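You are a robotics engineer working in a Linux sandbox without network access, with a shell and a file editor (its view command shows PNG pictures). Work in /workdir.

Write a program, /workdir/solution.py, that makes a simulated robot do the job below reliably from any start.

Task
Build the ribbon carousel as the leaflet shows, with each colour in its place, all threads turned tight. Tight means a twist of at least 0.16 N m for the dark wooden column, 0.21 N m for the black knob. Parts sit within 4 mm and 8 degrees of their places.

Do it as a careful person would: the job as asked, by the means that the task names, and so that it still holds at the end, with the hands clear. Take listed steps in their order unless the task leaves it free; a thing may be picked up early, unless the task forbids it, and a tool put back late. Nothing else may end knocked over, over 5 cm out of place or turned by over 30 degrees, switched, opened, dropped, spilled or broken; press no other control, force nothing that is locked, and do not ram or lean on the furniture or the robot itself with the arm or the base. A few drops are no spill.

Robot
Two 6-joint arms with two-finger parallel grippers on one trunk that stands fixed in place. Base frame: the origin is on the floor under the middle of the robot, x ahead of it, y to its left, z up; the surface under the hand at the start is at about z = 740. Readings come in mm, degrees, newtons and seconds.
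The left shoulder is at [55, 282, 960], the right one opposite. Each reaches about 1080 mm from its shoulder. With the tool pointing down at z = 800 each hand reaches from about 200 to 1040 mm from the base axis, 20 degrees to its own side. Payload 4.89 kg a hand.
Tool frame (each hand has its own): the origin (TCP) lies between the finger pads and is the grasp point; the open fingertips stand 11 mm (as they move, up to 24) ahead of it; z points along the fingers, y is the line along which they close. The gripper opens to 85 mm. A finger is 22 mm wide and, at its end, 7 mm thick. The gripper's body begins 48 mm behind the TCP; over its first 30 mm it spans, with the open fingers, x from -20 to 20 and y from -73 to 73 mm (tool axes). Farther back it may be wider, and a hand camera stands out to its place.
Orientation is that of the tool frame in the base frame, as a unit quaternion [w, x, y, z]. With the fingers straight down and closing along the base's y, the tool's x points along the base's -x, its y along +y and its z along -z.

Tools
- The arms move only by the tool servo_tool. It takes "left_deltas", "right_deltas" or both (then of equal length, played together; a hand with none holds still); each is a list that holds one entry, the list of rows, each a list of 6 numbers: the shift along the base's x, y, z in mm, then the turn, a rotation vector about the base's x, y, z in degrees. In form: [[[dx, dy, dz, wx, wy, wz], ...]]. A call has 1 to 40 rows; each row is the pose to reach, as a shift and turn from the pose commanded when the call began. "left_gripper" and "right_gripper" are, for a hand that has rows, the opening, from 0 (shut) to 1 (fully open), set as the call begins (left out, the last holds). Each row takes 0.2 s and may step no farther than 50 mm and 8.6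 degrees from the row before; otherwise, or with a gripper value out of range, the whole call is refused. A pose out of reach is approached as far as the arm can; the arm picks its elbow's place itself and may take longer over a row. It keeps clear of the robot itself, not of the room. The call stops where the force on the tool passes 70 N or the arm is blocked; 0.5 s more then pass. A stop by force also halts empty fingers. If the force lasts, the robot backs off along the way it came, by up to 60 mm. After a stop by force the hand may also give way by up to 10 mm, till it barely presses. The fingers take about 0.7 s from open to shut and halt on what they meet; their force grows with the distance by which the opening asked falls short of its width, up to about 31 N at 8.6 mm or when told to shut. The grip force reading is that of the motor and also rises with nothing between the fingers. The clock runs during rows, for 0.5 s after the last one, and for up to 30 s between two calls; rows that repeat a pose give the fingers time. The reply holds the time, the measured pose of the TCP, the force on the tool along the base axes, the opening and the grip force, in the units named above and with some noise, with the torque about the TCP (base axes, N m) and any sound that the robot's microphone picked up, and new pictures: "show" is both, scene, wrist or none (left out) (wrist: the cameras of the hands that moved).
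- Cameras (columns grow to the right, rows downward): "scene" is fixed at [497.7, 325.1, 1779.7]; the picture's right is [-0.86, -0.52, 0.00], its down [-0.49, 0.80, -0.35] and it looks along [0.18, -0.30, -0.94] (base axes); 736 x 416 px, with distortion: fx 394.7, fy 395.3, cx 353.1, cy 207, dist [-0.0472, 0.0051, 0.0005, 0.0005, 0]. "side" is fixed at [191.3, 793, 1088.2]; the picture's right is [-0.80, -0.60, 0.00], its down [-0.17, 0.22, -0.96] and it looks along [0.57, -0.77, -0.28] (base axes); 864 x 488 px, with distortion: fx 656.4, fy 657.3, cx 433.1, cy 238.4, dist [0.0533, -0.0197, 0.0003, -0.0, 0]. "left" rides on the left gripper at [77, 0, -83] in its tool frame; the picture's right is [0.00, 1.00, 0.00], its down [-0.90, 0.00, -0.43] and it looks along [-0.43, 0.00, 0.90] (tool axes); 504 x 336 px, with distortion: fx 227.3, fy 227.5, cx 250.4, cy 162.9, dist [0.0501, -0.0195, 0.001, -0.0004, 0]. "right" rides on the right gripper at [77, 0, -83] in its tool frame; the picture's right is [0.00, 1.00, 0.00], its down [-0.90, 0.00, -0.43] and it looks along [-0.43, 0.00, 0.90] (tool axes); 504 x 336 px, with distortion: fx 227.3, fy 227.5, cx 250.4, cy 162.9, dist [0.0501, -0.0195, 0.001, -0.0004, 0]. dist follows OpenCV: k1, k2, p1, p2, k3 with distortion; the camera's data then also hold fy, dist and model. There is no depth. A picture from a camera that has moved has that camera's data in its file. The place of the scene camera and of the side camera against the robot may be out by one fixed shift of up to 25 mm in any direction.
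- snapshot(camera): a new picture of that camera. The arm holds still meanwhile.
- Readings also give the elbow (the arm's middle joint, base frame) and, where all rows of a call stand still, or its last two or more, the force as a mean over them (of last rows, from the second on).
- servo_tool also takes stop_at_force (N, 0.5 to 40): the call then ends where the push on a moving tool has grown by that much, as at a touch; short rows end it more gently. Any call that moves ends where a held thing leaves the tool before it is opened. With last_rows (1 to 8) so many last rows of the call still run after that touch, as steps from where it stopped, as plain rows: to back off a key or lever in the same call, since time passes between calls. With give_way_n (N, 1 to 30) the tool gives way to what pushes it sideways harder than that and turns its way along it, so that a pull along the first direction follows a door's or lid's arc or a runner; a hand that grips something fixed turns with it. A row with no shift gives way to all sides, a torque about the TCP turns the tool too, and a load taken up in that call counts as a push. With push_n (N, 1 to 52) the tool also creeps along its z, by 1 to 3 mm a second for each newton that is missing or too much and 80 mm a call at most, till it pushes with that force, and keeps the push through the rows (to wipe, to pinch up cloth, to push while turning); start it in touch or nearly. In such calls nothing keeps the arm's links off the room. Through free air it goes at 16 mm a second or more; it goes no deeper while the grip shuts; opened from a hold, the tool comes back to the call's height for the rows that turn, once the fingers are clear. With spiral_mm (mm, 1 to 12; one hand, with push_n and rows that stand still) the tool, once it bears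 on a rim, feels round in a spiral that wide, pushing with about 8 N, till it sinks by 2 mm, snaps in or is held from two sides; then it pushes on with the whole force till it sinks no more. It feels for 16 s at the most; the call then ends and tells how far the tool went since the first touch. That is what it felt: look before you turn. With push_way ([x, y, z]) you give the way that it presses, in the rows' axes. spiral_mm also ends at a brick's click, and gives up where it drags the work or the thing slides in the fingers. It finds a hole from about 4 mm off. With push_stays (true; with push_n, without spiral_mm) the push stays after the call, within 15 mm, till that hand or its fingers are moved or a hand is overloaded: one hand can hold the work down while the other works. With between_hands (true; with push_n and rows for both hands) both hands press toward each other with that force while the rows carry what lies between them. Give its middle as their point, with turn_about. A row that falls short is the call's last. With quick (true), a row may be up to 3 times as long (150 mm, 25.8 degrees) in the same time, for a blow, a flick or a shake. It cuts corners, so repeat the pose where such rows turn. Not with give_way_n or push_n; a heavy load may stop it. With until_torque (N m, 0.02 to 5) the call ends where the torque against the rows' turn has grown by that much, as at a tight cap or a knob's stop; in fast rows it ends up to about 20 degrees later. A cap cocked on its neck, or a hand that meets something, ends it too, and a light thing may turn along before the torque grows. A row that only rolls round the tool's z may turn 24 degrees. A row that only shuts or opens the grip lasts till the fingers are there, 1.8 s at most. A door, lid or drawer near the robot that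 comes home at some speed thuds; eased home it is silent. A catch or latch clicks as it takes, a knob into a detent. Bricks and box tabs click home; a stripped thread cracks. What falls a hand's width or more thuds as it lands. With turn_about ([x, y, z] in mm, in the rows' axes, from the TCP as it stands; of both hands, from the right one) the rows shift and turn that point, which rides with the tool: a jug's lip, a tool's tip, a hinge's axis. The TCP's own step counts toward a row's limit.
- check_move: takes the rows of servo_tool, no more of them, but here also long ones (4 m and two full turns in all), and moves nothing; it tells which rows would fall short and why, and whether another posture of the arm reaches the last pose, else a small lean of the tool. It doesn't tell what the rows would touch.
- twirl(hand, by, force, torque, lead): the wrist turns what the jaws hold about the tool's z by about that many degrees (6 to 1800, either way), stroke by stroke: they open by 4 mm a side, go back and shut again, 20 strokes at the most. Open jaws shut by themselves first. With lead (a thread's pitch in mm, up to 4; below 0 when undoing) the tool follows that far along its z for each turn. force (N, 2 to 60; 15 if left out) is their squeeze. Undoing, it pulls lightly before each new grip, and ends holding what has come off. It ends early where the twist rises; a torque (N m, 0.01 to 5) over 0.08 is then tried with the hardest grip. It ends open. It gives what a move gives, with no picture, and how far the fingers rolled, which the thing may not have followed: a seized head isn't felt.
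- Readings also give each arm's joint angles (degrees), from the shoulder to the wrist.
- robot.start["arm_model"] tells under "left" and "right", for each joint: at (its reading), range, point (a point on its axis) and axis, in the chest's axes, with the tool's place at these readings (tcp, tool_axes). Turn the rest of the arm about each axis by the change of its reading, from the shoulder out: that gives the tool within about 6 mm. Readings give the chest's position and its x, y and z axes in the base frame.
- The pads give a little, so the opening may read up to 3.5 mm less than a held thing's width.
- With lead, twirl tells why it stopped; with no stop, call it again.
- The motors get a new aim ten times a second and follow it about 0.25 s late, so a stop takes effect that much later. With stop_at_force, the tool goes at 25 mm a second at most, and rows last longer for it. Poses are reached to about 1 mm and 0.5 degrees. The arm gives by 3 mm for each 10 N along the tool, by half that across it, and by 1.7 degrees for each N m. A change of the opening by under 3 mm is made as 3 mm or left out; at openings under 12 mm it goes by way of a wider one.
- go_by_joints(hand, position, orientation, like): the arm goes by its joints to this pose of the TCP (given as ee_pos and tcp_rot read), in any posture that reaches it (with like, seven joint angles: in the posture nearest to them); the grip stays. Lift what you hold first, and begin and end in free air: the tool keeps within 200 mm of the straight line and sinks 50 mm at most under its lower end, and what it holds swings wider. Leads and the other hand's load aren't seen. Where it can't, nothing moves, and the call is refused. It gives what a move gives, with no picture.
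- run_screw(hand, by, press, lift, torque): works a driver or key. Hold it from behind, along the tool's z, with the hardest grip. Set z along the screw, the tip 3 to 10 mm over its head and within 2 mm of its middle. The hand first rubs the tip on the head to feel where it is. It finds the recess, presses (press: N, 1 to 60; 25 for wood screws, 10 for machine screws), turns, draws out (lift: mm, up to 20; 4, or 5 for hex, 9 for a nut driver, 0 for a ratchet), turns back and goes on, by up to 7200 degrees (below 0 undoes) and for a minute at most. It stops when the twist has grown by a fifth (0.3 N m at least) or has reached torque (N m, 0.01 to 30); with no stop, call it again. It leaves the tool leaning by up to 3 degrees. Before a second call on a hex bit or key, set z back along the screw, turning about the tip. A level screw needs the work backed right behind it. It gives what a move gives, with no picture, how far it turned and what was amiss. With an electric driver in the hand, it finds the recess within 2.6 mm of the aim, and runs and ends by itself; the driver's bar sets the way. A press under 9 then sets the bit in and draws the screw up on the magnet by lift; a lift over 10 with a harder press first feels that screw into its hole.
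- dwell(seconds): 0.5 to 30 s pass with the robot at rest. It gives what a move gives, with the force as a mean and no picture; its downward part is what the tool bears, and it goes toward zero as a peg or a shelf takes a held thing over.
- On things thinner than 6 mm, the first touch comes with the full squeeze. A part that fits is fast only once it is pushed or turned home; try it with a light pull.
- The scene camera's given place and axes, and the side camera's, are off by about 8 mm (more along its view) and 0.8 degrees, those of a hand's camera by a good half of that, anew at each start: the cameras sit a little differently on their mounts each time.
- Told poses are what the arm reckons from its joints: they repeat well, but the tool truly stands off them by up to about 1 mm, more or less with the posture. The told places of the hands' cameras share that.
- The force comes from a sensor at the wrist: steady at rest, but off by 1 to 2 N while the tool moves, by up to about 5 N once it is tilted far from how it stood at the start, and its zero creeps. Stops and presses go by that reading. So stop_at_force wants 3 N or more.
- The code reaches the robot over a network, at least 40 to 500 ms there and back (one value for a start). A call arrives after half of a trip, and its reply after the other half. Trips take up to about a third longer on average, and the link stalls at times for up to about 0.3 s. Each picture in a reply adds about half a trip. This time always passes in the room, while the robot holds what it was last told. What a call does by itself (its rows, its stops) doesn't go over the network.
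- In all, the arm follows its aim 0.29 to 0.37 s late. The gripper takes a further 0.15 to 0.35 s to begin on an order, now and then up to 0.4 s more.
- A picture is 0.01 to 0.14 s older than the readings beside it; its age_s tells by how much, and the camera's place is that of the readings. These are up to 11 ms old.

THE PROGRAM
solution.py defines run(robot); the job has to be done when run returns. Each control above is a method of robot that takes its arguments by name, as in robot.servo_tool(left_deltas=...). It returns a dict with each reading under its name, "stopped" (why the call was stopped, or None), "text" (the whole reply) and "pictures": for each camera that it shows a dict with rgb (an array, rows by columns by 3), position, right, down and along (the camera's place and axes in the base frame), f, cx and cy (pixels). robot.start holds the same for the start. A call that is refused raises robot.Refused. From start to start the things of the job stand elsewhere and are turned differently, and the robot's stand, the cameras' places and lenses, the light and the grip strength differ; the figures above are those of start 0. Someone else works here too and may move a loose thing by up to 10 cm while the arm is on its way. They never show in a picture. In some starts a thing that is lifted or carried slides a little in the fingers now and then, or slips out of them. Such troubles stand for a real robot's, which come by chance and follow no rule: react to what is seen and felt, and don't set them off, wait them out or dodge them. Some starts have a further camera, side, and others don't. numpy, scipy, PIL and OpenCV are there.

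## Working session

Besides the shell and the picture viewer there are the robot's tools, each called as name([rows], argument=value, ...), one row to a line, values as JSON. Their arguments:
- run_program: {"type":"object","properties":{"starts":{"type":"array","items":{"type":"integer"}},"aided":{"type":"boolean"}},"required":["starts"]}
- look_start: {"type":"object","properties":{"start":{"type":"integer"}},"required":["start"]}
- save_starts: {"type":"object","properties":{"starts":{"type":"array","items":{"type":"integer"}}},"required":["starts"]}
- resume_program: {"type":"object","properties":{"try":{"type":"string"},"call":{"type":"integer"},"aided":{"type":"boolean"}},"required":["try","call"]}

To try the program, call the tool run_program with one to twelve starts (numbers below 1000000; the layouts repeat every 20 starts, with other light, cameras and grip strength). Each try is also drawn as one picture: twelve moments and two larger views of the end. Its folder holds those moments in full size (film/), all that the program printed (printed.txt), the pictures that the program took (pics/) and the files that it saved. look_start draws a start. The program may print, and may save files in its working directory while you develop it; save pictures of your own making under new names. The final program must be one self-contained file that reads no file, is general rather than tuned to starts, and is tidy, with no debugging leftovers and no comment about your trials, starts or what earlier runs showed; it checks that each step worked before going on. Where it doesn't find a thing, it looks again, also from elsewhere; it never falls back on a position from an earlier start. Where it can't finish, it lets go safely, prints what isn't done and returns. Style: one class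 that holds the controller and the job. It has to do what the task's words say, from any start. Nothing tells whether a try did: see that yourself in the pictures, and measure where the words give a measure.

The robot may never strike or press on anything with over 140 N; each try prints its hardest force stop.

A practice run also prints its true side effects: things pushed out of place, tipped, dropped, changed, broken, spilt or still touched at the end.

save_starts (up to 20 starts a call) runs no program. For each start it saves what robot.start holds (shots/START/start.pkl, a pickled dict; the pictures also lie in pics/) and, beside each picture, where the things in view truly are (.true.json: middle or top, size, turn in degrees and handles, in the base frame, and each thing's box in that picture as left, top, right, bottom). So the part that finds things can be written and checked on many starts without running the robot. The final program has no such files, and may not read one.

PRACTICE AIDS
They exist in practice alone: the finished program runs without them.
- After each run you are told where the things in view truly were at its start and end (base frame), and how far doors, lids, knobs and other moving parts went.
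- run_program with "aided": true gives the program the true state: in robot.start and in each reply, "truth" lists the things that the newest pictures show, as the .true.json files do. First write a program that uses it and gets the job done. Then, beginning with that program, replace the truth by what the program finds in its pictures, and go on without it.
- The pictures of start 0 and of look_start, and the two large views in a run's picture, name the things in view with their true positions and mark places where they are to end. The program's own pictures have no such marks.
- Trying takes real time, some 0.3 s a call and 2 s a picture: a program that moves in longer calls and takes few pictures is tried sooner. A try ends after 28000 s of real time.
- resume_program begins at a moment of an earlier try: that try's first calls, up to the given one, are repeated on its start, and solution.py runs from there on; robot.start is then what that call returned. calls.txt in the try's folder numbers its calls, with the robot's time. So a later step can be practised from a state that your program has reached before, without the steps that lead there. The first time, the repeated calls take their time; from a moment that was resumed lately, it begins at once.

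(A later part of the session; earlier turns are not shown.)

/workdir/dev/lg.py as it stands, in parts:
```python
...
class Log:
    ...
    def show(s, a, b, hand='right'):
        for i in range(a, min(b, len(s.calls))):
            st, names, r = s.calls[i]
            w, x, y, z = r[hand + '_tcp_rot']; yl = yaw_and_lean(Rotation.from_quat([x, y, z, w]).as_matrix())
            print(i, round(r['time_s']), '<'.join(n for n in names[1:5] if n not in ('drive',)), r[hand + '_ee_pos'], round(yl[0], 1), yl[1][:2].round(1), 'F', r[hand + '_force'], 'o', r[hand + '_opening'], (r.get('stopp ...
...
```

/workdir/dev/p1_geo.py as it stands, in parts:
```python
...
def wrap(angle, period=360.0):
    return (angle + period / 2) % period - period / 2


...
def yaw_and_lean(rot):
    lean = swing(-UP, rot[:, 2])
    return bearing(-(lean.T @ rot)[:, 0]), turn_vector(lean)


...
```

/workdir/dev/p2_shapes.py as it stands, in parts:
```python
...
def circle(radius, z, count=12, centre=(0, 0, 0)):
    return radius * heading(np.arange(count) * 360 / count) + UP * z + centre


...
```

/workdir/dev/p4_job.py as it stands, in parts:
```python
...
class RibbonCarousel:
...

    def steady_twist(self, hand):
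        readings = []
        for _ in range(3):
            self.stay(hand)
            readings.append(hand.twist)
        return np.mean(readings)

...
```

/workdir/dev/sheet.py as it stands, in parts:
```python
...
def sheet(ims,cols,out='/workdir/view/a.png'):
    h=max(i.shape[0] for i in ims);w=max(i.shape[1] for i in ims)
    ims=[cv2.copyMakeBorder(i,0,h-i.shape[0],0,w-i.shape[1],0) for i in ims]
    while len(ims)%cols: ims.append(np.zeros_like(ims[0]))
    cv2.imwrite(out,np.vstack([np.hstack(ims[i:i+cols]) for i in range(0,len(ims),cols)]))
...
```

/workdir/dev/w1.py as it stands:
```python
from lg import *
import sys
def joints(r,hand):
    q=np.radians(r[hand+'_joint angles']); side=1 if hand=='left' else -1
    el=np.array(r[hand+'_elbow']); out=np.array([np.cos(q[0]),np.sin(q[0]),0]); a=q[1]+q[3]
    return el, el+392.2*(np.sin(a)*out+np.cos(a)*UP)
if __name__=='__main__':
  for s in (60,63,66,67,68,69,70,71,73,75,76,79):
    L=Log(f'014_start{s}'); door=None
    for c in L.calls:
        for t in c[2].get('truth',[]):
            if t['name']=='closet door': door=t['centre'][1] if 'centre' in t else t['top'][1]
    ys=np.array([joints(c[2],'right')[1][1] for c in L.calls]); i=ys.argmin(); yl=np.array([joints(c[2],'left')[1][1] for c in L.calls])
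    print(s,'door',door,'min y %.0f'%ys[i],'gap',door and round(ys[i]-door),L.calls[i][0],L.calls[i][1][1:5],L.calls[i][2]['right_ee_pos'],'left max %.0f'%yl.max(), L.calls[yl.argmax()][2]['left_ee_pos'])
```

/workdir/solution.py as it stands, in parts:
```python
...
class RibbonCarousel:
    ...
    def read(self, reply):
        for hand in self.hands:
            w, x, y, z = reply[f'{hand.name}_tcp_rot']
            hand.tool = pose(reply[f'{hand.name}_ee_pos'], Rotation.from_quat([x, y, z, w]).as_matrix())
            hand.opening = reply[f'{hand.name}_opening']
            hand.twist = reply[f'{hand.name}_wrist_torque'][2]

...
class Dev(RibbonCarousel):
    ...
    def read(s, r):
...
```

```bash
cd /workdir/dev && cp ../solution.py ../dev/sol_015.py && cat > rep.py <<'E'
from lg import *
from w1 import joints
import sys,glob,re
for d in sorted(glob.glob(f'/workdir/runs/{sys.argv[1]}_start*')):
    run=d.split('/')[-1]; L=Log(run); ev=open(d+'/events.txt').read().split('\n')
    ys=min(joints(c[2],'right')[1][1] for c in L.calls)
    stops=[(i,c[0][:6],c[2]['stopped'].split('): ')[-1][:25]) for i,c in enumerate(L.calls) if c[2].get('stopped') and not any(k in c[1] for k in ('lower','screw_down','set_down'))]
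    blocked=[i for i,c in enumerate(L.calls) if 'blocked' in (c[2].get('stopped') or '')]
    tw={}
    for l in ev:
        if ' twist ' in l: tw.setdefault(l.split()[2],[]).append(float(l.split()[-3]))
    F=max(norm(c[2][h+'_force']) for c in L.calls for h in('left','right'))
    print(run[9:],'ymin %.0f'%ys,'Fmax %.0f'%F,'tw',[(round(max(v)-v[0],2),len(v)) for v in tw.values()],'spiral',[l.split(':')[0].split(None,2)[2][:9] for l in ev if 'lower' in l and 'spiral' in l],'miss',[l.split(':')[0].split(None,2)[2][:9] for l in ev if 'lower False' in l],stops,blocked)
    for l in ev:
        if ('NOTE' in l and 'spiral' not in l) or 'confirm False' in l: print('    ',l[:150])
E
python rep.py 015; grep -h "black knob: \(lower\|load moved\|set_down\)" ../runs/015_start*/events.txt | cut -c1-120 | sed 's/black knob: //' | grep -v set_down
```

```text
81 ymin -509 Fmax 6 tw [(0.23, 6), (0.34, 9)] spiral ['right spi', 'black kno'] miss [] [] []
82 ymin -508 Fmax 13 tw [(0.23, 13), (0.33, 3)] spiral ['back spin'] miss ['back spin'] [] []
83 ymin -510 Fmax 7 tw [(0.24, 8), (0.31, 6)] spiral ['right spi'] miss [] [] []
84 ymin -510 Fmax 6 tw [(0.25, 9), (0.33, 6)] spiral ['back spin'] miss [] [(56, 'dark w', 'the held thing left the t')] []
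      134 c56 dark wooden column: NOTE heard thud
85 ymin -502 Fmax 6 tw [(0.5, 8), (0.31, 10)] spiral [] miss [] [] []
87 ymin -531 Fmax 6 tw [(0.27, 3), (0.31, 9)] spiral [] miss [] [] []
91 ymin -502 Fmax 5 tw [(0.24, 5), (0.3, 8)] spiral [] miss [] [] []
92 ymin -502 Fmax 5 tw [(0.3, 12), (0.38, 10)] spiral [] miss [] [] []
94 ymin -502 Fmax 5 tw [(0.25, 7), (0.31, 8)] spiral [] miss [] [] []
97 ymin -504 Fmax 5 tw [(0.25, 6), (0.31, 5)] spiral [] miss [] [] []
98 ymin -502 Fmax 6 tw [(0.24, 5), (0.33, 9)] spiral [] miss [] [] []
99 ymin -503 Fmax 6 tw [(0.24, 9), (0.31, 12)] spiral ['black kno'] miss [] [] []
 838 c504 lower True spiral off [-0.81  0.12 -0.65] tilt 0.46 yaw -0.11
 945 c544 lower True  off [-0.28  0.   -1.09] tilt 0.11 yaw -3.32
 949 c510 lower True  off [-0.4  -0.28 -0.58] tilt 0.16 yaw -3.09
1084 c532 lower True  off [-0.4  -0.06 -0.54] tilt 0.26 yaw 3.67
 848 c509 lower True  off [-0.13  0.33 -1.15] tilt 0.23 yaw 0.34
 897 c528 lower True  off [-0.04  0.41 -1.05] tilt 0.26 yaw 7.45
1009 c502 lower True  off [-0.48  0.03 -0.92] tilt 0.17 yaw -5.5
 880 c526 lower True  off [0.19 0.14 1.25] tilt 0.01 yaw 5.62
 889 c521 lower True  off [ 0.02  0.12 -1.07] tilt 0.0 yaw 3.67
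 814 c501 lower True  off [-0.37  0.25 -0.64] tilt 0.0 yaw -1.03
 931 c509 lower True  off [-0.48  0.19 -1.5 ] tilt 0.22 yaw -5.27
1083 c547 lower True spiral off [-0.39 -0.44 -0.87] tilt 0.32 yaw -2.41
```

```bash
cd /workdir/dev && for s in 85 92 82 87; do grep -E "twist" ../runs/015_start$s/events.txt | awk '{printf "%s:%s(%s,%s) ", substr($3,1,1), $(NF-2), $(NF-3), $2} END {print ""}'; done; head -16 ../runs/015_start84/events.txt | cut -c1-160; grep "back spindle" ../runs/015_start82/events.txt | cut -c1-160; python - <<'E'
from lg import *
L=Log('015_start84'); L.show(52,58)
for c in range(53,64):
    print(c,[(t['centre'],t['tilt']) for t in L.calls[c][2].get('truth',[]) if 'column' in t['name']],end=' ')
E
```

```text
d:0.01(129.95,c75) d:-0.16(7.45,c100) d:0.18(1.95,c104) d:0.15(-0.8,c108) d:0.22(-5.04,c112) d:0.22(-6.31,c116) d:0.23(-7.91,c120) d:0.51(-9.18,c124) b:-0.01(129.84,c519) b:-0.1(55.44,c556) b:0.0(49.69,c560) b:0.0(43.79,c564) b:0.02(37.45,c568) b:-0.18(-22.26,c573) b:0.25(-27.66,c577) b:0.27(-29.8,c581) b:0.26(-31.1,c585) b:0.3(-32.88,c589) 
d:0.04(129.84,c75) d:-0.01(6.07,c100) d:0.16(0.57,c104) d:0.24(-4.59,c108) d:0.26(-6.19,c112) d:0.26(-7.45,c116) d:0.25(-9.06,c120) d:0.24(-10.44,c124) d:0.26(-12.06,c128) d:0.24(-13.33,c132) d:0.24(-15.06,c136) d:0.34(-16.55,c140) b:0.04(129.59,c536) b:-0.01(50.41,c573) b:0.13(44.67,c577) b:0.18(38.64,c581) b:0.27(32.74,c585) b:0.26(29.07,c589) b:0.32(25.41,c593) b:0.33(24.01,c597) b:0.27(22.37,c601) b:0.42(18.76,c605) 
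d:0.02(129.95,c75) d:-0.12(7.0,c100) d:0.13(1.38,c104) d:0.18(-4.01,c108) d:0.18(-7.11,c112) d:0.2(-9.87,c116) d:0.23(-12.17,c120) d:0.21(-13.67,c124) d:0.23(-15.29,c128) d:0.21(-16.8,c132) d:0.24(-18.19,c136) d:0.22(-19.92,c140) d:0.25(-20.98,c144) b:-0.01(129.95,c554) b:-0.06(59.9,c591) b:0.32(54.51,c595) 
d:0.0(129.69,c75) d:-0.28(5.04,c100) d:0.27(-0.23,c104) b:0.0(129.95,c538) b:-0.03(58.82,c575) b:0.07(52.87,c579) b:0.13(47.29,c583) b:0.22(41.11,c587) b:0.28(37.56,c591) b:0.3(35.89,c595) b:0.3(34.55,c599) b:0.31(32.99,c603) 
  92 c42 dark wooden column: begin
 115 c46 dark wooden column: take yaw/lean 0.0 [-0. -0.  0.] pitch 0.0 open 41.5 at [ 648.57 -262.42  746.64] tilt 0.0
 134 c56 dark wooden column: NOTE heard thud
 134 c56 dark wooden column: TROUBLE the dark wooden column left the fingers
 134 c56 dark wooden column: begin
 148 c64 dark wooden column: take yaw/lean 0.0 [0. 0. 0.] pitch 0.0 open 41.5 at [ 659.23 -183.96  746.86] tilt 0.0
 183 c81 dark wooden column: lower True  off [-0.45  0.11 -0.49] tilt 0.22 yaw 3.67
 191 c86 dark wooden column: confirm True [-0.02  0.23  6.31] tilt 0.09 (np.float64(0.94), 77) foot [np.float64(0.97)] [650.81  14.58] 123.49
 204 c93 dark wooden column: twist 129.84 0.01 Fz -0.2
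 284 c118 dark wooden column: twist 10.44 -0.13 Fz -0.1
 289 c122 dark wooden column: twist 4.7 0.15 Fz 0.0
 294 c126 dark wooden column: twist 0.46 0.2 Fz 2.5
 299 c130 dark wooden column: twist -1.26 0.22 Fz 2.6
 305 c134 dark wooden column: twist -2.41 0.23 Fz 4.5
 310 c138 dark wooden column: twist -4.13 0.24 Fz 4.7
 315 c142 dark wooden column: twist -5.73 0.24 Fz 4.6
 278 c149 back spindle: begin
 286 c153 back spindle: take yaw/lean 0.0 [0. 0. 0.] pitch 0.0 open 26 at [ 691.94 -360.78  746.01] tilt 0.0
 310 c167 back spindle: load moved [  1.43  -0.02 -18.63] [-0.01  5.27 -0.  ] 0.78 view 33
 319 c172 back spindle: load moved [-0.67 -0.04 -5.96] [ 0.   -0.08 -0.  ] 0.74 view 34
 321 c173 back spindle: lower False spiral off [-1.52  0.28  9.7 ] tilt 0.99 yaw -3.44
 326 c177 back spindle: load moved [ 0.08  0.07 10.45] [-0.1 -0.8  0. ] 0.85 view 35
 331 c181 back spindle: load moved [ 0.25 -0.08 -8.51] [0.03 1.41 0.  ] 0.78 view 36
 338 c185 back spindle: lower True  off [ 0.16 -0.04  7.77] tilt 0.02 yaw -3.44
 345 c190 back spindle: confirm True [-0.03  0.26  0.08] tilt 0.05 (np.float64(0.76), 36) foot [np.float64(0.94)] [663.34  -1.53] 176.34
 556 c316 purple spool: tip back spindle [-0.57  0.3 ] (np.float64(0.7), 22)
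 704 c400 yellow spool: tip back spindle [-0.1 -0.1] (np.float64(0.82), 23)
 856 c487 cover: tip back spindle [0.51 0.06] (np.float64(0.77), 21)
52 126 stay<look<take<fetch [648.1, -262.5, 845.0] 0.3 [ 0. -0.] F [0.1, 0.4, -0.1] o 42.0 
53 128 stay<close_on<take<fetch [648.1, -262.5, 845.0] 0.3 [-0.1 -0. ] F [0.1, 0.2, 0.4] o 26.0 
54 130 go<take<fetch<mount [648.4, -262.4, 876.3] 0.3 [ 0.  -0.1] F [0.0, 0.4, -0.2] o 26.0 
55 132 go<travel<look_from<look_down [647.9, -262.4, 1000.7] 0.3 [ 0. -0.] F [-0.5, 0.2, -0.8] o 26.0 
56 134 go<travel<look_from<look_down [665.5, -101.1, 999.8] 2.2 [-0.3 -0.1] F [-0.3, -0.3, -0.3] o 0.0 stopped in row 5 (right hand): the held thing left
57 135 go<travel<look_from<look_down [698.1, -156.7, 951.4] 0.2 [-0.1  0.1] F [-0.6, 0.2, 0.0] o 85.2 
53 [([649.0, -263.0, 809.0], 0)] 54 [([649.0, -262.0, 840.0], 0)] 55 [([648.0, -263.0, 964.0], 0)] 56 [([659.0, -184.0, 809.0], 0)] 57 [([659.0, -184.0, 808.0], 0)] 58 [([659.0, -184.0, 808.0], 0)] 59 [([659.0, -184.0, 808.0], 0)] 60 [([659.0, -184.0, 808.0], 0)] 61 [([659.0, -184.0, 808.0], 0)] 62 [([659.0, -184.0, 808.0], 0)] 63 [([659.0, -184.0, 808.0], 0)] 
```

```bash
cd /workdir/dev && python - <<'E'
from lg import *
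def tw(run,a,b,name):
    L=Log(run); out=[]
    for c in range(a,b):
        r=L.calls[c][2]; w,x,y,z=r['right_tcp_rot']; yaw=yaw_and_lean(Rotation.from_quat([x,y,z,w]).as_matrix())[0]
        T={t['name']:t for t in r.get('truth',[])}
        if L.calls[c][1][1]=='roll': out.append('\n  R')
        out.append('%.1f:%.2f'%(yaw,r['right_wrist_torque'][2])+('[%s,%s]'%(T[name]['yaw'],T.get('carousel foot',{}).get('yaw')) if name in T and (L.calls[c][1][1]=='roll' or c==b-1) else ''))
    print(run,' '.join(out))
tw('015_start85',97,127,'dark wooden column'); tw('015_start82',588,598,'black knob'); tw('015_start92',594,608,'black knob')
L=Log('015_start82')
for c in (161,163,165,166,167,169,170,171,172,173,177,181,183,184,185):
    r=L.calls[c][2]; sp=[t for t in r.get('truth',[]) if 'spindle' in t['name'] and t['centre'][2]>812]
    print(c,L.calls[c][1][1:4],r['right_ee_pos'],r['right_force'],[(t['centre'],t['tilt'],round(r['right_ee_pos'][2]-t['centre'][2],1)) for t in sp])
E
```

```text
015_start85 
  R 7.2:-0.19[-68.0,-59.0] 7.3:-0.18 7.3:-0.16 7.5:-0.14 
  R 2.1:0.24[-74.0,-59.0] 2.1:0.19 1.9:0.18 1.9:0.17 
  R -0.5:0.26[-76.0,-59.0] -0.7:0.19 -0.7:0.13 -0.8:0.13 
  R -4.8:0.30[-80.0,-59.0] -4.9:0.29 -5.0:0.19 -5.0:0.18 
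  R -6.1:0.28[-81.0,-59.0] -6.2:0.24 -6.2:0.21 -6.3:0.20 
  R -7.8:0.27[-82.0,-59.0] -7.8:0.27 -7.9:0.22 -7.9:0.19 
  R -9.1:0.52[-83.0,-59.0] -9.2:0.53 -9.2:0.52 -9.2:0.47 -9.2:-0.02 -9.6:-0.01[-83.0,-59.0]
015_start82 
  R 59.3:-0.10[138.0,87.0] 59.7:-0.09 59.7:-0.06 59.9:-0.04 
  R 54.8:0.46[133.0,87.0] 54.7:0.37 54.6:0.33 54.5:0.27 54.0:-0.02 54.0:-0.02[133.0,87.0]
015_start92 
  R 24.4:0.47[39.0,-175.0] 24.2:0.38 24.1:0.31 24.0:0.30 
  R 22.8:0.49[38.0,-175.0] 22.6:0.30 22.5:0.25 22.4:0.25 
  R 19.2:0.54[35.0,-175.0] 19.0:0.49 18.9:0.40 18.8:0.37 18.8:0.03 18.3:0.05[35.0,-175.0]
161 ['go', 'take', 'fetch'] [691.5, -360.7, 892.6] [0.2, 0.6, -1.6] [([692.0, -360.0, 837.0], 0, 55.6)]
163 ['go', 'travel', 'look_from'] [690.4, -3.7, 1018.1] [0.4, 1.2, -1.7] [([690.0, -4.0, 963.0], 0, 55.1)]
165 ['go', 'travel', 'insert'] [609.6, 2.2, 1017.6] [1.0, 1.1, -0.9] [([609.0, 2.0, 963.0], 0, 54.6)]
166 ['go', 'travel', 'insert'] [610.1, 2.1, 899.9] [0.3, 0.8, -0.9] [([610.0, 2.0, 845.0], 0, 54.9)]
167 ['stay', 'look', 'insert'] [610.0, 2.0, 900.1] [0.1, 1.0, -0.7] [([610.0, 2.0, 845.0], 0, 55.1)]
169 ['go', 'reach', 'lower'] [607.5, 1.9, 876.5] [-1.0, 0.5, 13.3] [([610.0, 2.0, 837.0], 2, 39.5)]
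170 ['feel', 'down_to', 'lower'] [607.2, 2.2, 876.5] [0.5, 0.5, 1.1] [([610.0, 2.0, 837.0], 2, 39.5)]
171 ['lower', 'insert', 'mount'] [607.1, 1.0, 861.0] [0.2, 0.6, 0.7] [([608.0, 1.0, 821.0], 1, 40.0)]
172 ['stay', 'look', 'lower'] [607.1, 1.0, 861.0] [0.4, 0.6, 0.0] [([608.0, 1.0, 821.0], 1, 40.0)]
173 ['feel', 'down_to', 'lower'] [607.2, 1.0, 861.0] [0.7, 0.5, 0.1] [([609.0, 1.0, 821.0], 1, 40.0)]
177 ['stay', 'look', 'look_from'] [690.4, -3.0, 1000.0] [0.0, 0.8, -1.5] [([689.0, -3.0, 960.0], 4, 40.0)]
181 ['stay', 'look', 'insert'] [607.6, 2.6, 885.9] [-0.4, 0.1, -1.2] [([609.0, 3.0, 846.0], 1, 39.9)]
183 ['go', 'reach', 'lower'] [608.3, 1.6, 874.8] [-1.8, 0.9, 5.6] [([610.0, 2.0, 835.0], 0, 39.8)]
184 ['feel', 'down_to', 'lower'] [608.0, 1.7, 861.0] [-0.1, 0.0, 0.3] [([610.0, 2.0, 821.0], 0, 40.0)]
185 ['feel', 'down_to', 'lower'] [608.0, 1.7, 861.0] [-0.1, 0.4, 0.8] [([610.0, 2.0, 821.0], 0, 40.0)]
```

```bash
cd /workdir/dev && cat > tq.py <<'E'
from lg import *
import glob,sys
def canvas(t):
    im=np.full((700,900,3),255,np.uint8)
    for k in range(-3,8): cv2.line(im,(0,500-k*70),(900,500-k*70),(220,)*3); cv2.putText(im,'%.1f'%(k/10),(0,500-k*70),0,.45,(0,0,0))
    for k in range(-40,50,10): cv2.line(im,(450+k*10,0),(450+k*10,700),(220,)*3); cv2.putText(im,str(k),(450+k*10,690),0,.45,(0,0,0))
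    cv2.putText(im,t,(40,20),0,.6,(0,0,0)); return im
ims=dict(column=canvas('column'),knob=canvas('knob')); rng=np.random.default_rng(1)
for d in sorted(sum((glob.glob(f'/workdir/runs/{r}_start*') for r in sys.argv[1:]),[])):
    L=Log(d.split('/')[-1]); col=tuple(int(x) for x in rng.integers(0,220,3))
    for kind,name in(('column','dark wooden column'),('knob','black knob')):
        T={}; a0=None; pts=[]; zero=[]; f0=None
        for i,(st,names,r) in enumerate(L.calls):
            for t in r.get('truth',[]): T[t['name']]=t
            if st!=name or 'screw_down' not in names: continue
            a=T[name]['yaw']-T['carousel foot']['yaw']
            if a0 is None: a0=a; f0=T['carousel foot']['yaw']
            tz=r['right_wrist_torque'][2]
            if 'steady_twist' in names:
                if len(zero)<3: zero.append(tz)
                elif names[1:3]==['stay','steady_twist'] and L.calls[i-1][1][1]=='roll': pts.append((wrap(a0-a),L.calls[i-1][2]['right_wrist_torque'][2]-np.mean(zero),np.mean([L.calls[i+k][2]['right_wrist_torque'][2] for k in range(3)])-np.mean(zero)))
        if not pts: continue
        off=0 if kind=='column' else 0
        p=np.array(pts); print(d[-2:],kind[0],'%.0f..%.0f'%(p[0,0],p[-1,0]),'foot %.0f'%wrap(T['carousel foot']['yaw']-f0),end=' | ')
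        x=450+10*(p[:,0]-(0 if kind=='column' else -40))
        cv2.polylines(ims[kind],[np.c_[x,500-700*p[:,1]].astype(int)],False,col,1,cv2.LINE_AA)
        for q in np.c_[x,500-700*p[:,2]].astype(int): cv2.circle(ims[kind],tuple(q),3,col,-1)
sheet(list(ims.values()),2)
E
python tq.py 014 015
```

```text
60 c -19..-6 foot 0 | 60 k 0..20 foot 0 | 63 c -20..-4 foot 0 | 63 k -5..19 foot 0 | 66 c -11..-6 foot 0 | 66 k -1..19 foot -1 | 67 c -20..-9 foot 0 | 67 k -4..23 foot 0 | 68 c -21..-3 foot -1 | 68 k -5..18 foot -1 | 69 c -20..0 foot 0 | 69 k -3..14 foot 0 | 70 c -18..-6 foot 0 | 70 k -2..24 foot 0 | 71 c -16..-5 foot 0 | 71 k 0..21 foot 0 | 73 c -20..0 foot 0 | 75 c -17..-8 foot 0 | 75 k -6..23 foot 0 | 76 c -19..-6 foot 0 | 76 k -2..19 foot 0 | 79 c -16..-6 foot 0 | 79 k -125..-102 foot 0 | 81 c -18..-6 foot -1 | 81 k 55..78 foot -1 | 82 c -20..1 foot 0 | 82 k 0..5 foot 0 | 83 c -19..-5 foot -1 | 83 k 5..19 foot 0 | 84 c -21..-4 foot 0 | 84 k -11..6 foot 0 | 85 c -15..0 foot -1 | 85 k -4..12 foot -1 | 87 c -7..-3 foot 0 | 87 k -18..6 foot 0 | 91 c -20..-9 foot 0 | 91 k -2..13 foot 0 | 92 c -19..0 foot 0 | 92 k -7..17 foot 0 | 94 c -19..-6 foot 0 | 94 k -15..6 foot 0 | 97 c -16..-5 foot 0 | 97 k 1..10 foot 0 | 98 c -16..-5 foot 0 | 98 k -12..11 foot 0 | 99 c -17..-3 foot 0 | 99 k -3..18 foot 0 | 
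```

View /workdir/view/a.png

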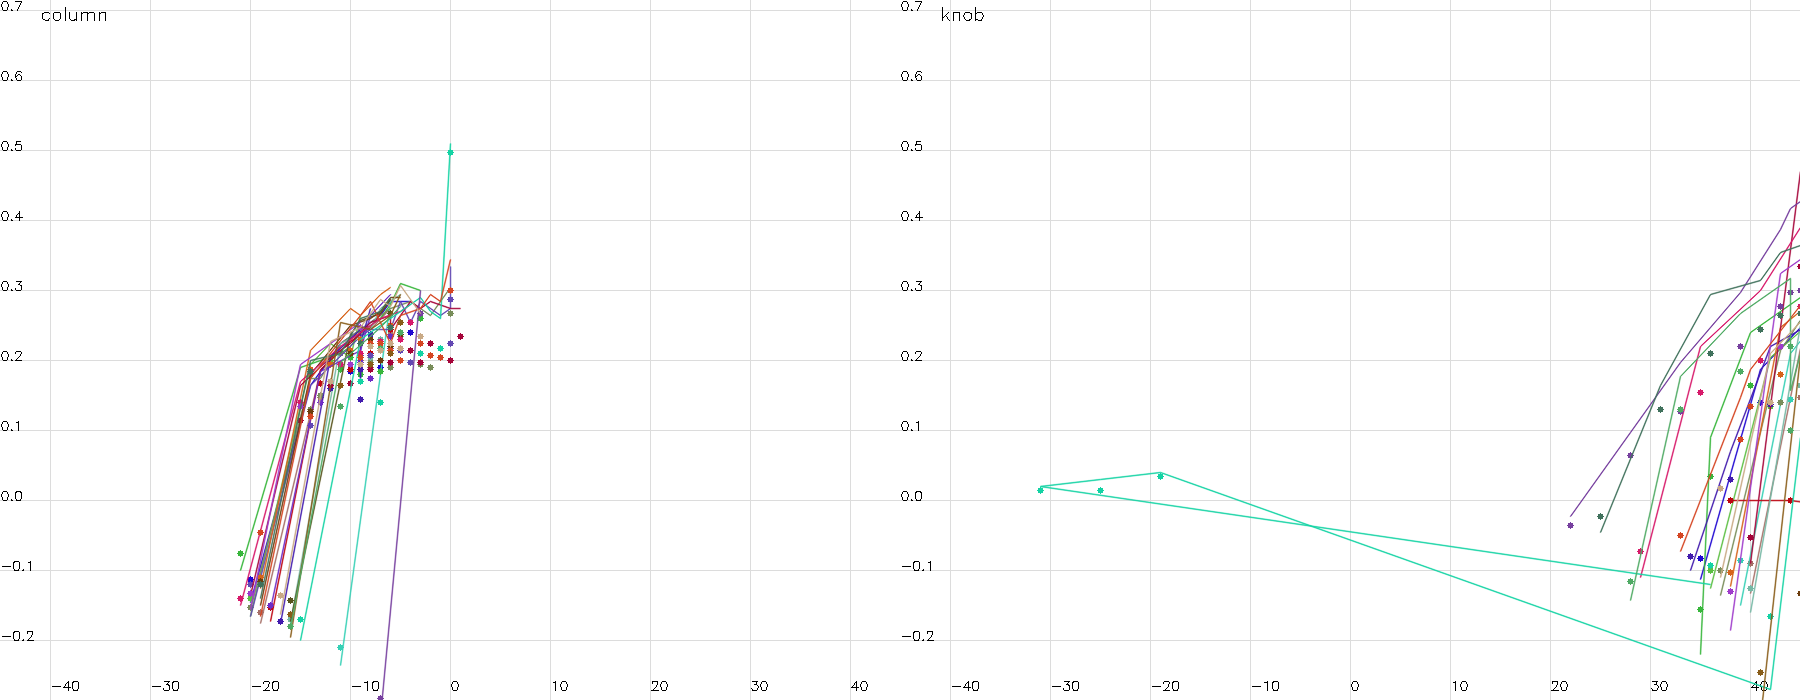

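```bash
cd /workdir; ls; wc -l dev/p*.py; cat dev/p1_geo.py dev/p2_shapes.py
```

```text
__pycache__
dev
pics
runs
shots
solution.py
start0
view
  143 dev/p1_geo.py
  183 dev/p2_shapes.py
  215 dev/p3_vision.py
  713 dev/p4_job.py
   69 dev/p9_dev.py
    5 dev/pr.py
 1328 total
from functools import lru_cache
from itertools import combinations_with_replacement, product
from types import SimpleNamespace as Record

import cv2
import numpy as np
from numpy.linalg import inv, norm
from scipy.spatial import ConvexHull
from scipy.spatial.transform import Rotation

UP = np.array([0.0, 0.0, 1.0])
DOWN = np.diag([-1.0, 1.0, -1.0])
CAMERA_OFFSET, PAD_OFFSET = 77.0, 12.0
ARM_LENGTH, ARM_OFFSET, WRIST_LINK, WRIST_LENGTH = 817.0, 133.3, 99.7, 242.0


def unit(v):
    v = np.asarray(v, float)
    return v / (norm(v, axis=-1, keepdims=True) + 1e-12)


def turn(vector):
    return Rotation.from_rotvec(vector, degrees=True).as_matrix()


def turn_vector(rot):
    return Rotation.from_matrix(rot).as_rotvec(degrees=True)


def heading(angle):
    a = np.radians(angle)
    return np.stack([np.cos(a), np.sin(a), np.zeros_like(a)], -1)


def bearing(v):
    return float(np.degrees(np.arctan2(v[1], v[0])))


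def wrap(angle, period=360.0):
    return (angle + period / 2) % period - period / 2


def angle_between(a, b):
    return float(np.degrees(np.arccos(np.clip(unit(a) @ unit(b), -1, 1))))


def swing(a, b):
    """The shortest rotation that takes direction a to direction b."""
    axis = np.cross(a, b)
    if norm(axis) < 1e-9:
        axis = np.cross(a, [0.3, 0.5, 0.8])
    return turn(unit(axis) * angle_between(a, b))


def pose(place=(0, 0, 0), rot=None):
    m = np.eye(4)
    m[:3, 3] = place
    if rot is not None:
        m[:3, :3] = rot
    return m


def apply(m, points):
    return np.asarray(points) @ m[:3, :3].T + m[:3, 3]


def shifted(m, shift):
    return pose(m[:3, 3] + shift, m[:3, :3])


def spun(angle):
    return turn((0, 0, angle))


def tool_axes(yaw, lean=(0, 0, 0)):
    """Fingers down, the camera on the side opposite to the bearing yaw, then leant by a rotation vector."""
    return turn(lean) @ spun(yaw) @ DOWN


def yaw_and_lean(rot):
    lean = swing(-UP, rot[:, 2])
    return bearing(-(lean.T @ rot)[:, 0]), turn_vector(lean)


def tilt(m):
    return angle_between(m[:3, 2], UP)


def forearm_end(hand, tool):
    """Where the forearm ends, counted from the shoulder, when the tool has this pose."""
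    wrist = tool[:3, 3] - WRIST_LENGTH * tool[:3, 2] - hand.shoulder
    out = heading(bearing(wrist) + hand.side * np.degrees(np.arcsin(min(1, ARM_OFFSET / norm(wrist[:2])))))
    end = wrist - WRIST_LINK * unit(np.cross(tool[:3, 2], np.cross(UP, out)))
    return (end @ out) * out + end[2] * UP


def in_reach(hand, tool):
    """Whether the arm can take this pose with its elbow neither straight nor folded."""
    return 250 < norm(forearm_end(hand, tool)) < ARM_LENGTH - 12


def swings_out(hand, tool):
    """Whether the tool's lean takes the forearm out to the side, where furniture may stand."""
    leant, upright = (hand.side * forearm_end(hand, m)[1] for m in (tool, pose(tool[:3, 3], DOWN)))
    return leant > max(90, upright + 15)


def brought_in_reach(hand, tool, pivot):
    """The pose, leant about a point toward the shoulder by as little as the arm needs."""
    axis = unit(np.cross(UP, hand.shoulder - pivot))
    poses = [pose(pivot, turn(lean * axis)) @ shifted(tool, -np.array(pivot)) for lean in range(0, 37, 3)]
    return next((m for m in poses if in_reach(hand, m)), poses[-1])


def fingertip(opening):
    """How far the fingertips stand ahead of the TCP."""
    return np.sqrt(57.15 ** 2 - (opening / 2 - 5.2) ** 2) - 32.3


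def project(view, points, camera=None):
    camera = view.camera if camera is None else camera
    local = (np.asarray(points) - camera[:3, 3]) @ camera[:3, :3]
    depth = np.maximum(local[..., 2], 1e-3)
    x, y = local[..., 0] / depth, local[..., 1] / depth
    r2 = np.minimum(x * x + y * y, 2.2)
    k1, k2, p1, p2, k3 = view.dist
    gain = 1 + r2 * (k1 + r2 * (k2 + r2 * k3))
    xd = x * gain + 2 * p1 * x * y + p2 * (r2 + 2 * x * x)
    yd = y * gain + 2 * p2 * x * y + p1 * (r2 + 2 * y * y)
    return np.stack([xd, yd], -1) * view.focal + view.centre


def in_picture(view, pixels, margin=2):
    size = np.array(view.rgb.shape[1::-1])
    return ((pixels >= margin) & (pixels <= size - 1 - margin)).all(-1)


def sample(image, pixels):
    flat = np.clip(pixels.reshape(-1, 2), -10, 5000).astype(np.float32)
    count = len(flat)
    flat = np.vstack([flat, np.zeros((-count % 512 or 512, 2), np.float32)]).reshape(-1, 512, 2)
    values = cv2.remap(image, flat, None, cv2.INTER_LINEAR, borderMode=cv2.BORDER_REPLICATE)
    return values.reshape(-1, *image.shape[2:])[:count].reshape(*pixels.shape[:-1], *image.shape[2:])


# Models of the things: convex lumps, flat rings on their faces, and colour probes for searching.

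TABLE = 740.0
SOCKET_RADIUS = 54.0
SPOOL_HEIGHTS = dict(blue=30, red=30, purple=42, orange=28, teal=28, yellow=38, green=20, pink=20)

# Hue, its tolerance, and the ranges of saturation and of brightness against the table's white.
PAINTS = dict(
    red=(359, 11, 0.36, 2, 0.15, 2), pink=(334, 12, 0.17, 0.56, 0.25, 2),
    orange=(24, 4.5, 0.56, 2, 0.2, 2), yellow=(47, 7, 0.46, 2, 0.25, 2),
    green=(130, 28, 0.21, 2, 0.12, 2), teal=(184, 15, 0.32, 2, 0.15, 2),
    blue=(220, 13, 0.38, 2, 0.15, 2), purple=(266, 22, 0.23, 2, 0.15, 2),
    wood=(30.5, 5.5, 0.33, 0.66, 0.3, 2), pale=(35.5, 7, 0.22, 0.54, 0.4, 2),
    brass=(42, 6.5, 0.55, 2, 0.25, 2), walnut=(19, 9, 0.26, 0.66, 0.12, 0.66),
    black=(0, 400, -1, 0.24, -1, 0.36), white=(0, 400, -1, 0.2, 0.55, 2),
    steel=(0, 400, -1, 0.22, 0.2, 2))


def circle(radius, z, count=12, centre=(0, 0, 0)):
    return radius * heading(np.arange(count) * 360 / count) + UP * z + centre


def lump(points, paint=None, shade=-1e3):
    """A convex piece. Its edges below the height shade lie in shadow and aren't used."""
    planes = np.unique(ConvexHull(points).equations.round(4), axis=0)
    return Record(points=np.asarray(points, float), planes=planes, paint=paint, shade=shade)


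def turned(profile, paint, centre=(0, 0, 0), shade=-1e3):
    count = 72 if max(r for r, _ in profile) > 40 else 28
    return lump(np.vstack([circle(r, z, count, centre) for r, z in profile]), paint, shade)


def box(low, high):
    return lump(list(product(*zip(low, high))))


def ring(radius, z, paint, hollow=False, centre=(0, 0, 0), facing=1):
    return Record(radius=radius, centre=UP * z + centre, paint=paint, hollow=hollow, facing=facing)


def rod_probes(radius, heights, paint):
    """Probes for a round thing whose x axis is turned to the camera."""
    inside = [(0, 0, z) for z in heights]
    inside += [(0, y * radius * 0.55, z) for z in heights for y in (-1, 1) if radius > 8]
    beside = [(0, y * (radius + 6), z) for z in heights for y in (-1, 1)]
    return [(paint, 1, np.array(inside, float)), (paint, -1, np.array(beside, float))]


def spool_shape(colour):
    h = SPOOL_HEIGHTS[colour]
    lumps = [turned([(24, 0), (24, 2)], colour), turned([(22, 2), (22, h - 2)], colour),
             turned([(24, h - 2), (24, h)], colour)]
    rings = [ring(r, z, colour, hollow, facing=1 if z else -1)
             for z in (0, h) for r, hollow in ((24, False), (12, True))]
    around = circle(31, h, 8)[2:7]
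    probes = [(colour, 1, circle(18, h, 8)), ('white', 0.6, circle(9, h, 6)), (colour, -1, around)]
    return Record(lumps=lumps, rings=rings, probes=probes, radius=24, height=h,
                  lying=rod_probes(24, (0.25 * h, 0.75 * h), colour))


def spindle_shape():
    lumps = [turned([(4, 0), (5, 1), (5, 121), (4, 122)], 'pale')]
    probes = rod_probes(5, (75, 25, 50, 100, 118), 'pale') + [('pale', -0.3, np.array([[-6., 0, 130]]))]
    return Record(lumps=lumps, rings=[], probes=probes, radius=5, height=122,
                  lying=rod_probes(5, (61, 4, 32, 90, 118), 'pale'))


def column_shape():
    lumps = [turned([(13, 0), (13.9, 0.8), (12.4, 104), (11.5, 105)], 'walnut'),
             turned([(4, 105), (4, 124), (3.2, 125)], 'steel')]
    probes = rod_probes(14, (50, 10, 30, 70, 92), 'walnut')
    return Record(lumps=lumps, rings=[], probes=probes, radius=14, height=125,
                  lying=probes + [('walnut', -0.5, np.array([[0, 0, -12.], [0, 0, 117]]))])


def knob_shape():
    lumps = [turned([(10.5, 0), (10.5, 7)], 'black'),
             turned([(13.4, 7), (15.4, 9), (15.4, 21), (12.8, 25)], 'black')]
    probes = [('black', 1, np.vstack([circle(12, 16, 8), circle(5, 25, 3)])), ('black', -1, circle(24, 18, 10))]
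    beyond = np.array([[0, 0, -14.], [0, 0, 39]])
    return Record(lumps=lumps, rings=[], probes=probes, radius=16, height=25,
                  lying=rod_probes(16, (16, 10, 21), 'black') + [('black', -0.5, beyond)])


def cover_shape():
    ends = SOCKET_RADIUS * heading(np.array([0, 120, 240]))
    lumps = [turned([(21, 0), (21, 9)], 'wood')]
    lumps += [lump(np.vstack([circle(13, z, 24, c) for z in (0, 9) for c in (0, end / 2, end)]), 'wood')
              for end in ends]
    rings = [ring(5.35, 9, 'wood', True, end) for end in ends] + [ring(4.1, 9, 'wood', True)]
    on = np.vstack([circle(r, 9, 3) for r in (13, 28, 42, 63)])
    off = np.vstack([-circle(r, -9, 3) for r in (36, 54)] + [circle(80, 9, 3)])
    return Record(lumps=lumps, rings=rings, probes=[('wood', 1, on), ('wood', -1, off)], radius=67, height=9,
                  headings=range(0, 120, 8))


def foot_shape():
    sockets = SOCKET_RADIUS * heading(np.array([0, 120, 240]))
    lumps = [turned([(85.5, 0), (85.9, 17.8), (85.3, 19)], 'wood', shade=10)]
    lumps += [turned([(13.7, 20), (13.7, 35), (12.8, 36)], 'brass', c, 27) for c in sockets]
    lumps.append(lump(list(product((-58, -74.2), (-23, 23), (19.8, 20.2))), 'brass'))
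    plate = np.array([(x, y, 20.0) for x in (-61, -71) for y in (-18, -6, 6, 18)])
    bare = np.vstack([plate @ spun(a).T for a in (120, 240)])
    probes = [('wood', 1, circle(79, 20, 12)), ('wood', -1, circle(102, 10, 12)),
              ('brass', 0.5, np.vstack([circle(10, 36, 4, c) for c in sockets])),
              ('brass', 0.5, plate), ('brass', -0.5, bare)]
    return Record(lumps=lumps, rings=[], probes=probes, radius=86, height=36, headings=range(0, 360, 10))


@lru_cache(None)
def gripper(opening):
    """The hand as lumps in the tool frame: fingers, links, body, wrist and, last, the camera."""
    tip, half = fingertip(opening), opening / 2
    sides = [((-11, half, tip - 38), (11, half + 7, tip)),
             ((-8, half + 7, tip - 45), (8, half + 14, tip - 3)),
             ((-19, max(half - 3, 3), -48), (19, half + 33, tip - 41)),
             ((-20, 0, -100), (20, 62 + 0.14 * opening, -48))]
    sides += [((a[0], -b[1], a[2]), (b[0], -a[1], b[2])) for a, b in sides]
    return [box(*corners) for corners in sides + [((-38, -42, -260), (38, 42, -78)), ((30, -22, -260), (97, 22, -70))]]


def skin(lumps):
    """Points all over the outside of some lumps."""
    layers = [part.points for part in lumps]
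    for part in lumps:
        heights = np.arange(part.points[:, 2].min() + 8, part.points[:, 2].max(), 8)
        layers += [part.points[::3] * (1, 1, 0) + UP * z for z in heights]
    return np.vstack(layers)


def clearance(tool, opening, points, most=10.0):
    """The least gap between the hand and these points, up to most."""
    local = apply(inv(tool), points)
    local = local[(np.abs(local - (30, 0, -115)) < (80, 90, 160)).all(1)]
    gaps = (np.maximum(part.points.min(0) - local, local - part.points.max(0)) for part in gripper(round(opening)))
    return min(norm(np.maximum(gap, 0), axis=1).min(initial=most) for gap in gaps)


def centre(shape, at):
    return apply(at, UP * shape.height / 2)


def centred(shape, middle, rot):
    return pose(middle - rot[:, 2] * shape.height / 2, rot)


def upright_ways(step):
    return [spun(a) for a in range(0, 360, step)]


def lying_ways(bearings):
    return [spun(a) @ turn((0, 90, 0)) for a in bearings]


def end_for_end(shape, at):
    return at @ pose(UP * shape.height, turn((180, 0, 0)))


def on_its_side(at):
    """The same pose of a round thing, rolled so that its y axis is level and its x axis points down."""
    return pose(at[:3, 3], spun(bearing(at[:3, 2])) @ turn((0, tilt(at), 0)))


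def around(point, reach=140):
    return tuple((c - reach, c + reach) for c in point[:2])


def grip_on(part, spin, pitch):
    """The tool's pose in a part's frame. With pitch, the fingers slant away from the camera's side."""
    pinch = part.pinch if abs(pitch) < 90 else UP * part.shape.height / 2
    return pose(rot=spun(spin)) @ pose(pinch, tool_axes(0, (0, -pitch, 0))) @ pose(-PAD_OFFSET * UP)


def squared(part, held):
    """How a part sits in the tool frame once the pads have centred and straightened it."""
    rot = swing(held[:3, 2], held[:3, 2] * (1, 0, 1)) @ held[:3, :3]
    if part.kind == 'cover':
        rot = rot @ spun(wrap(bearing(-rot[0]), 120))
    pinch = apply(inv(held), PAD_OFFSET * UP) * UP
    return pose(apply(held, pinch) * (1, 0, 1) - rot @ pinch, rot)
```

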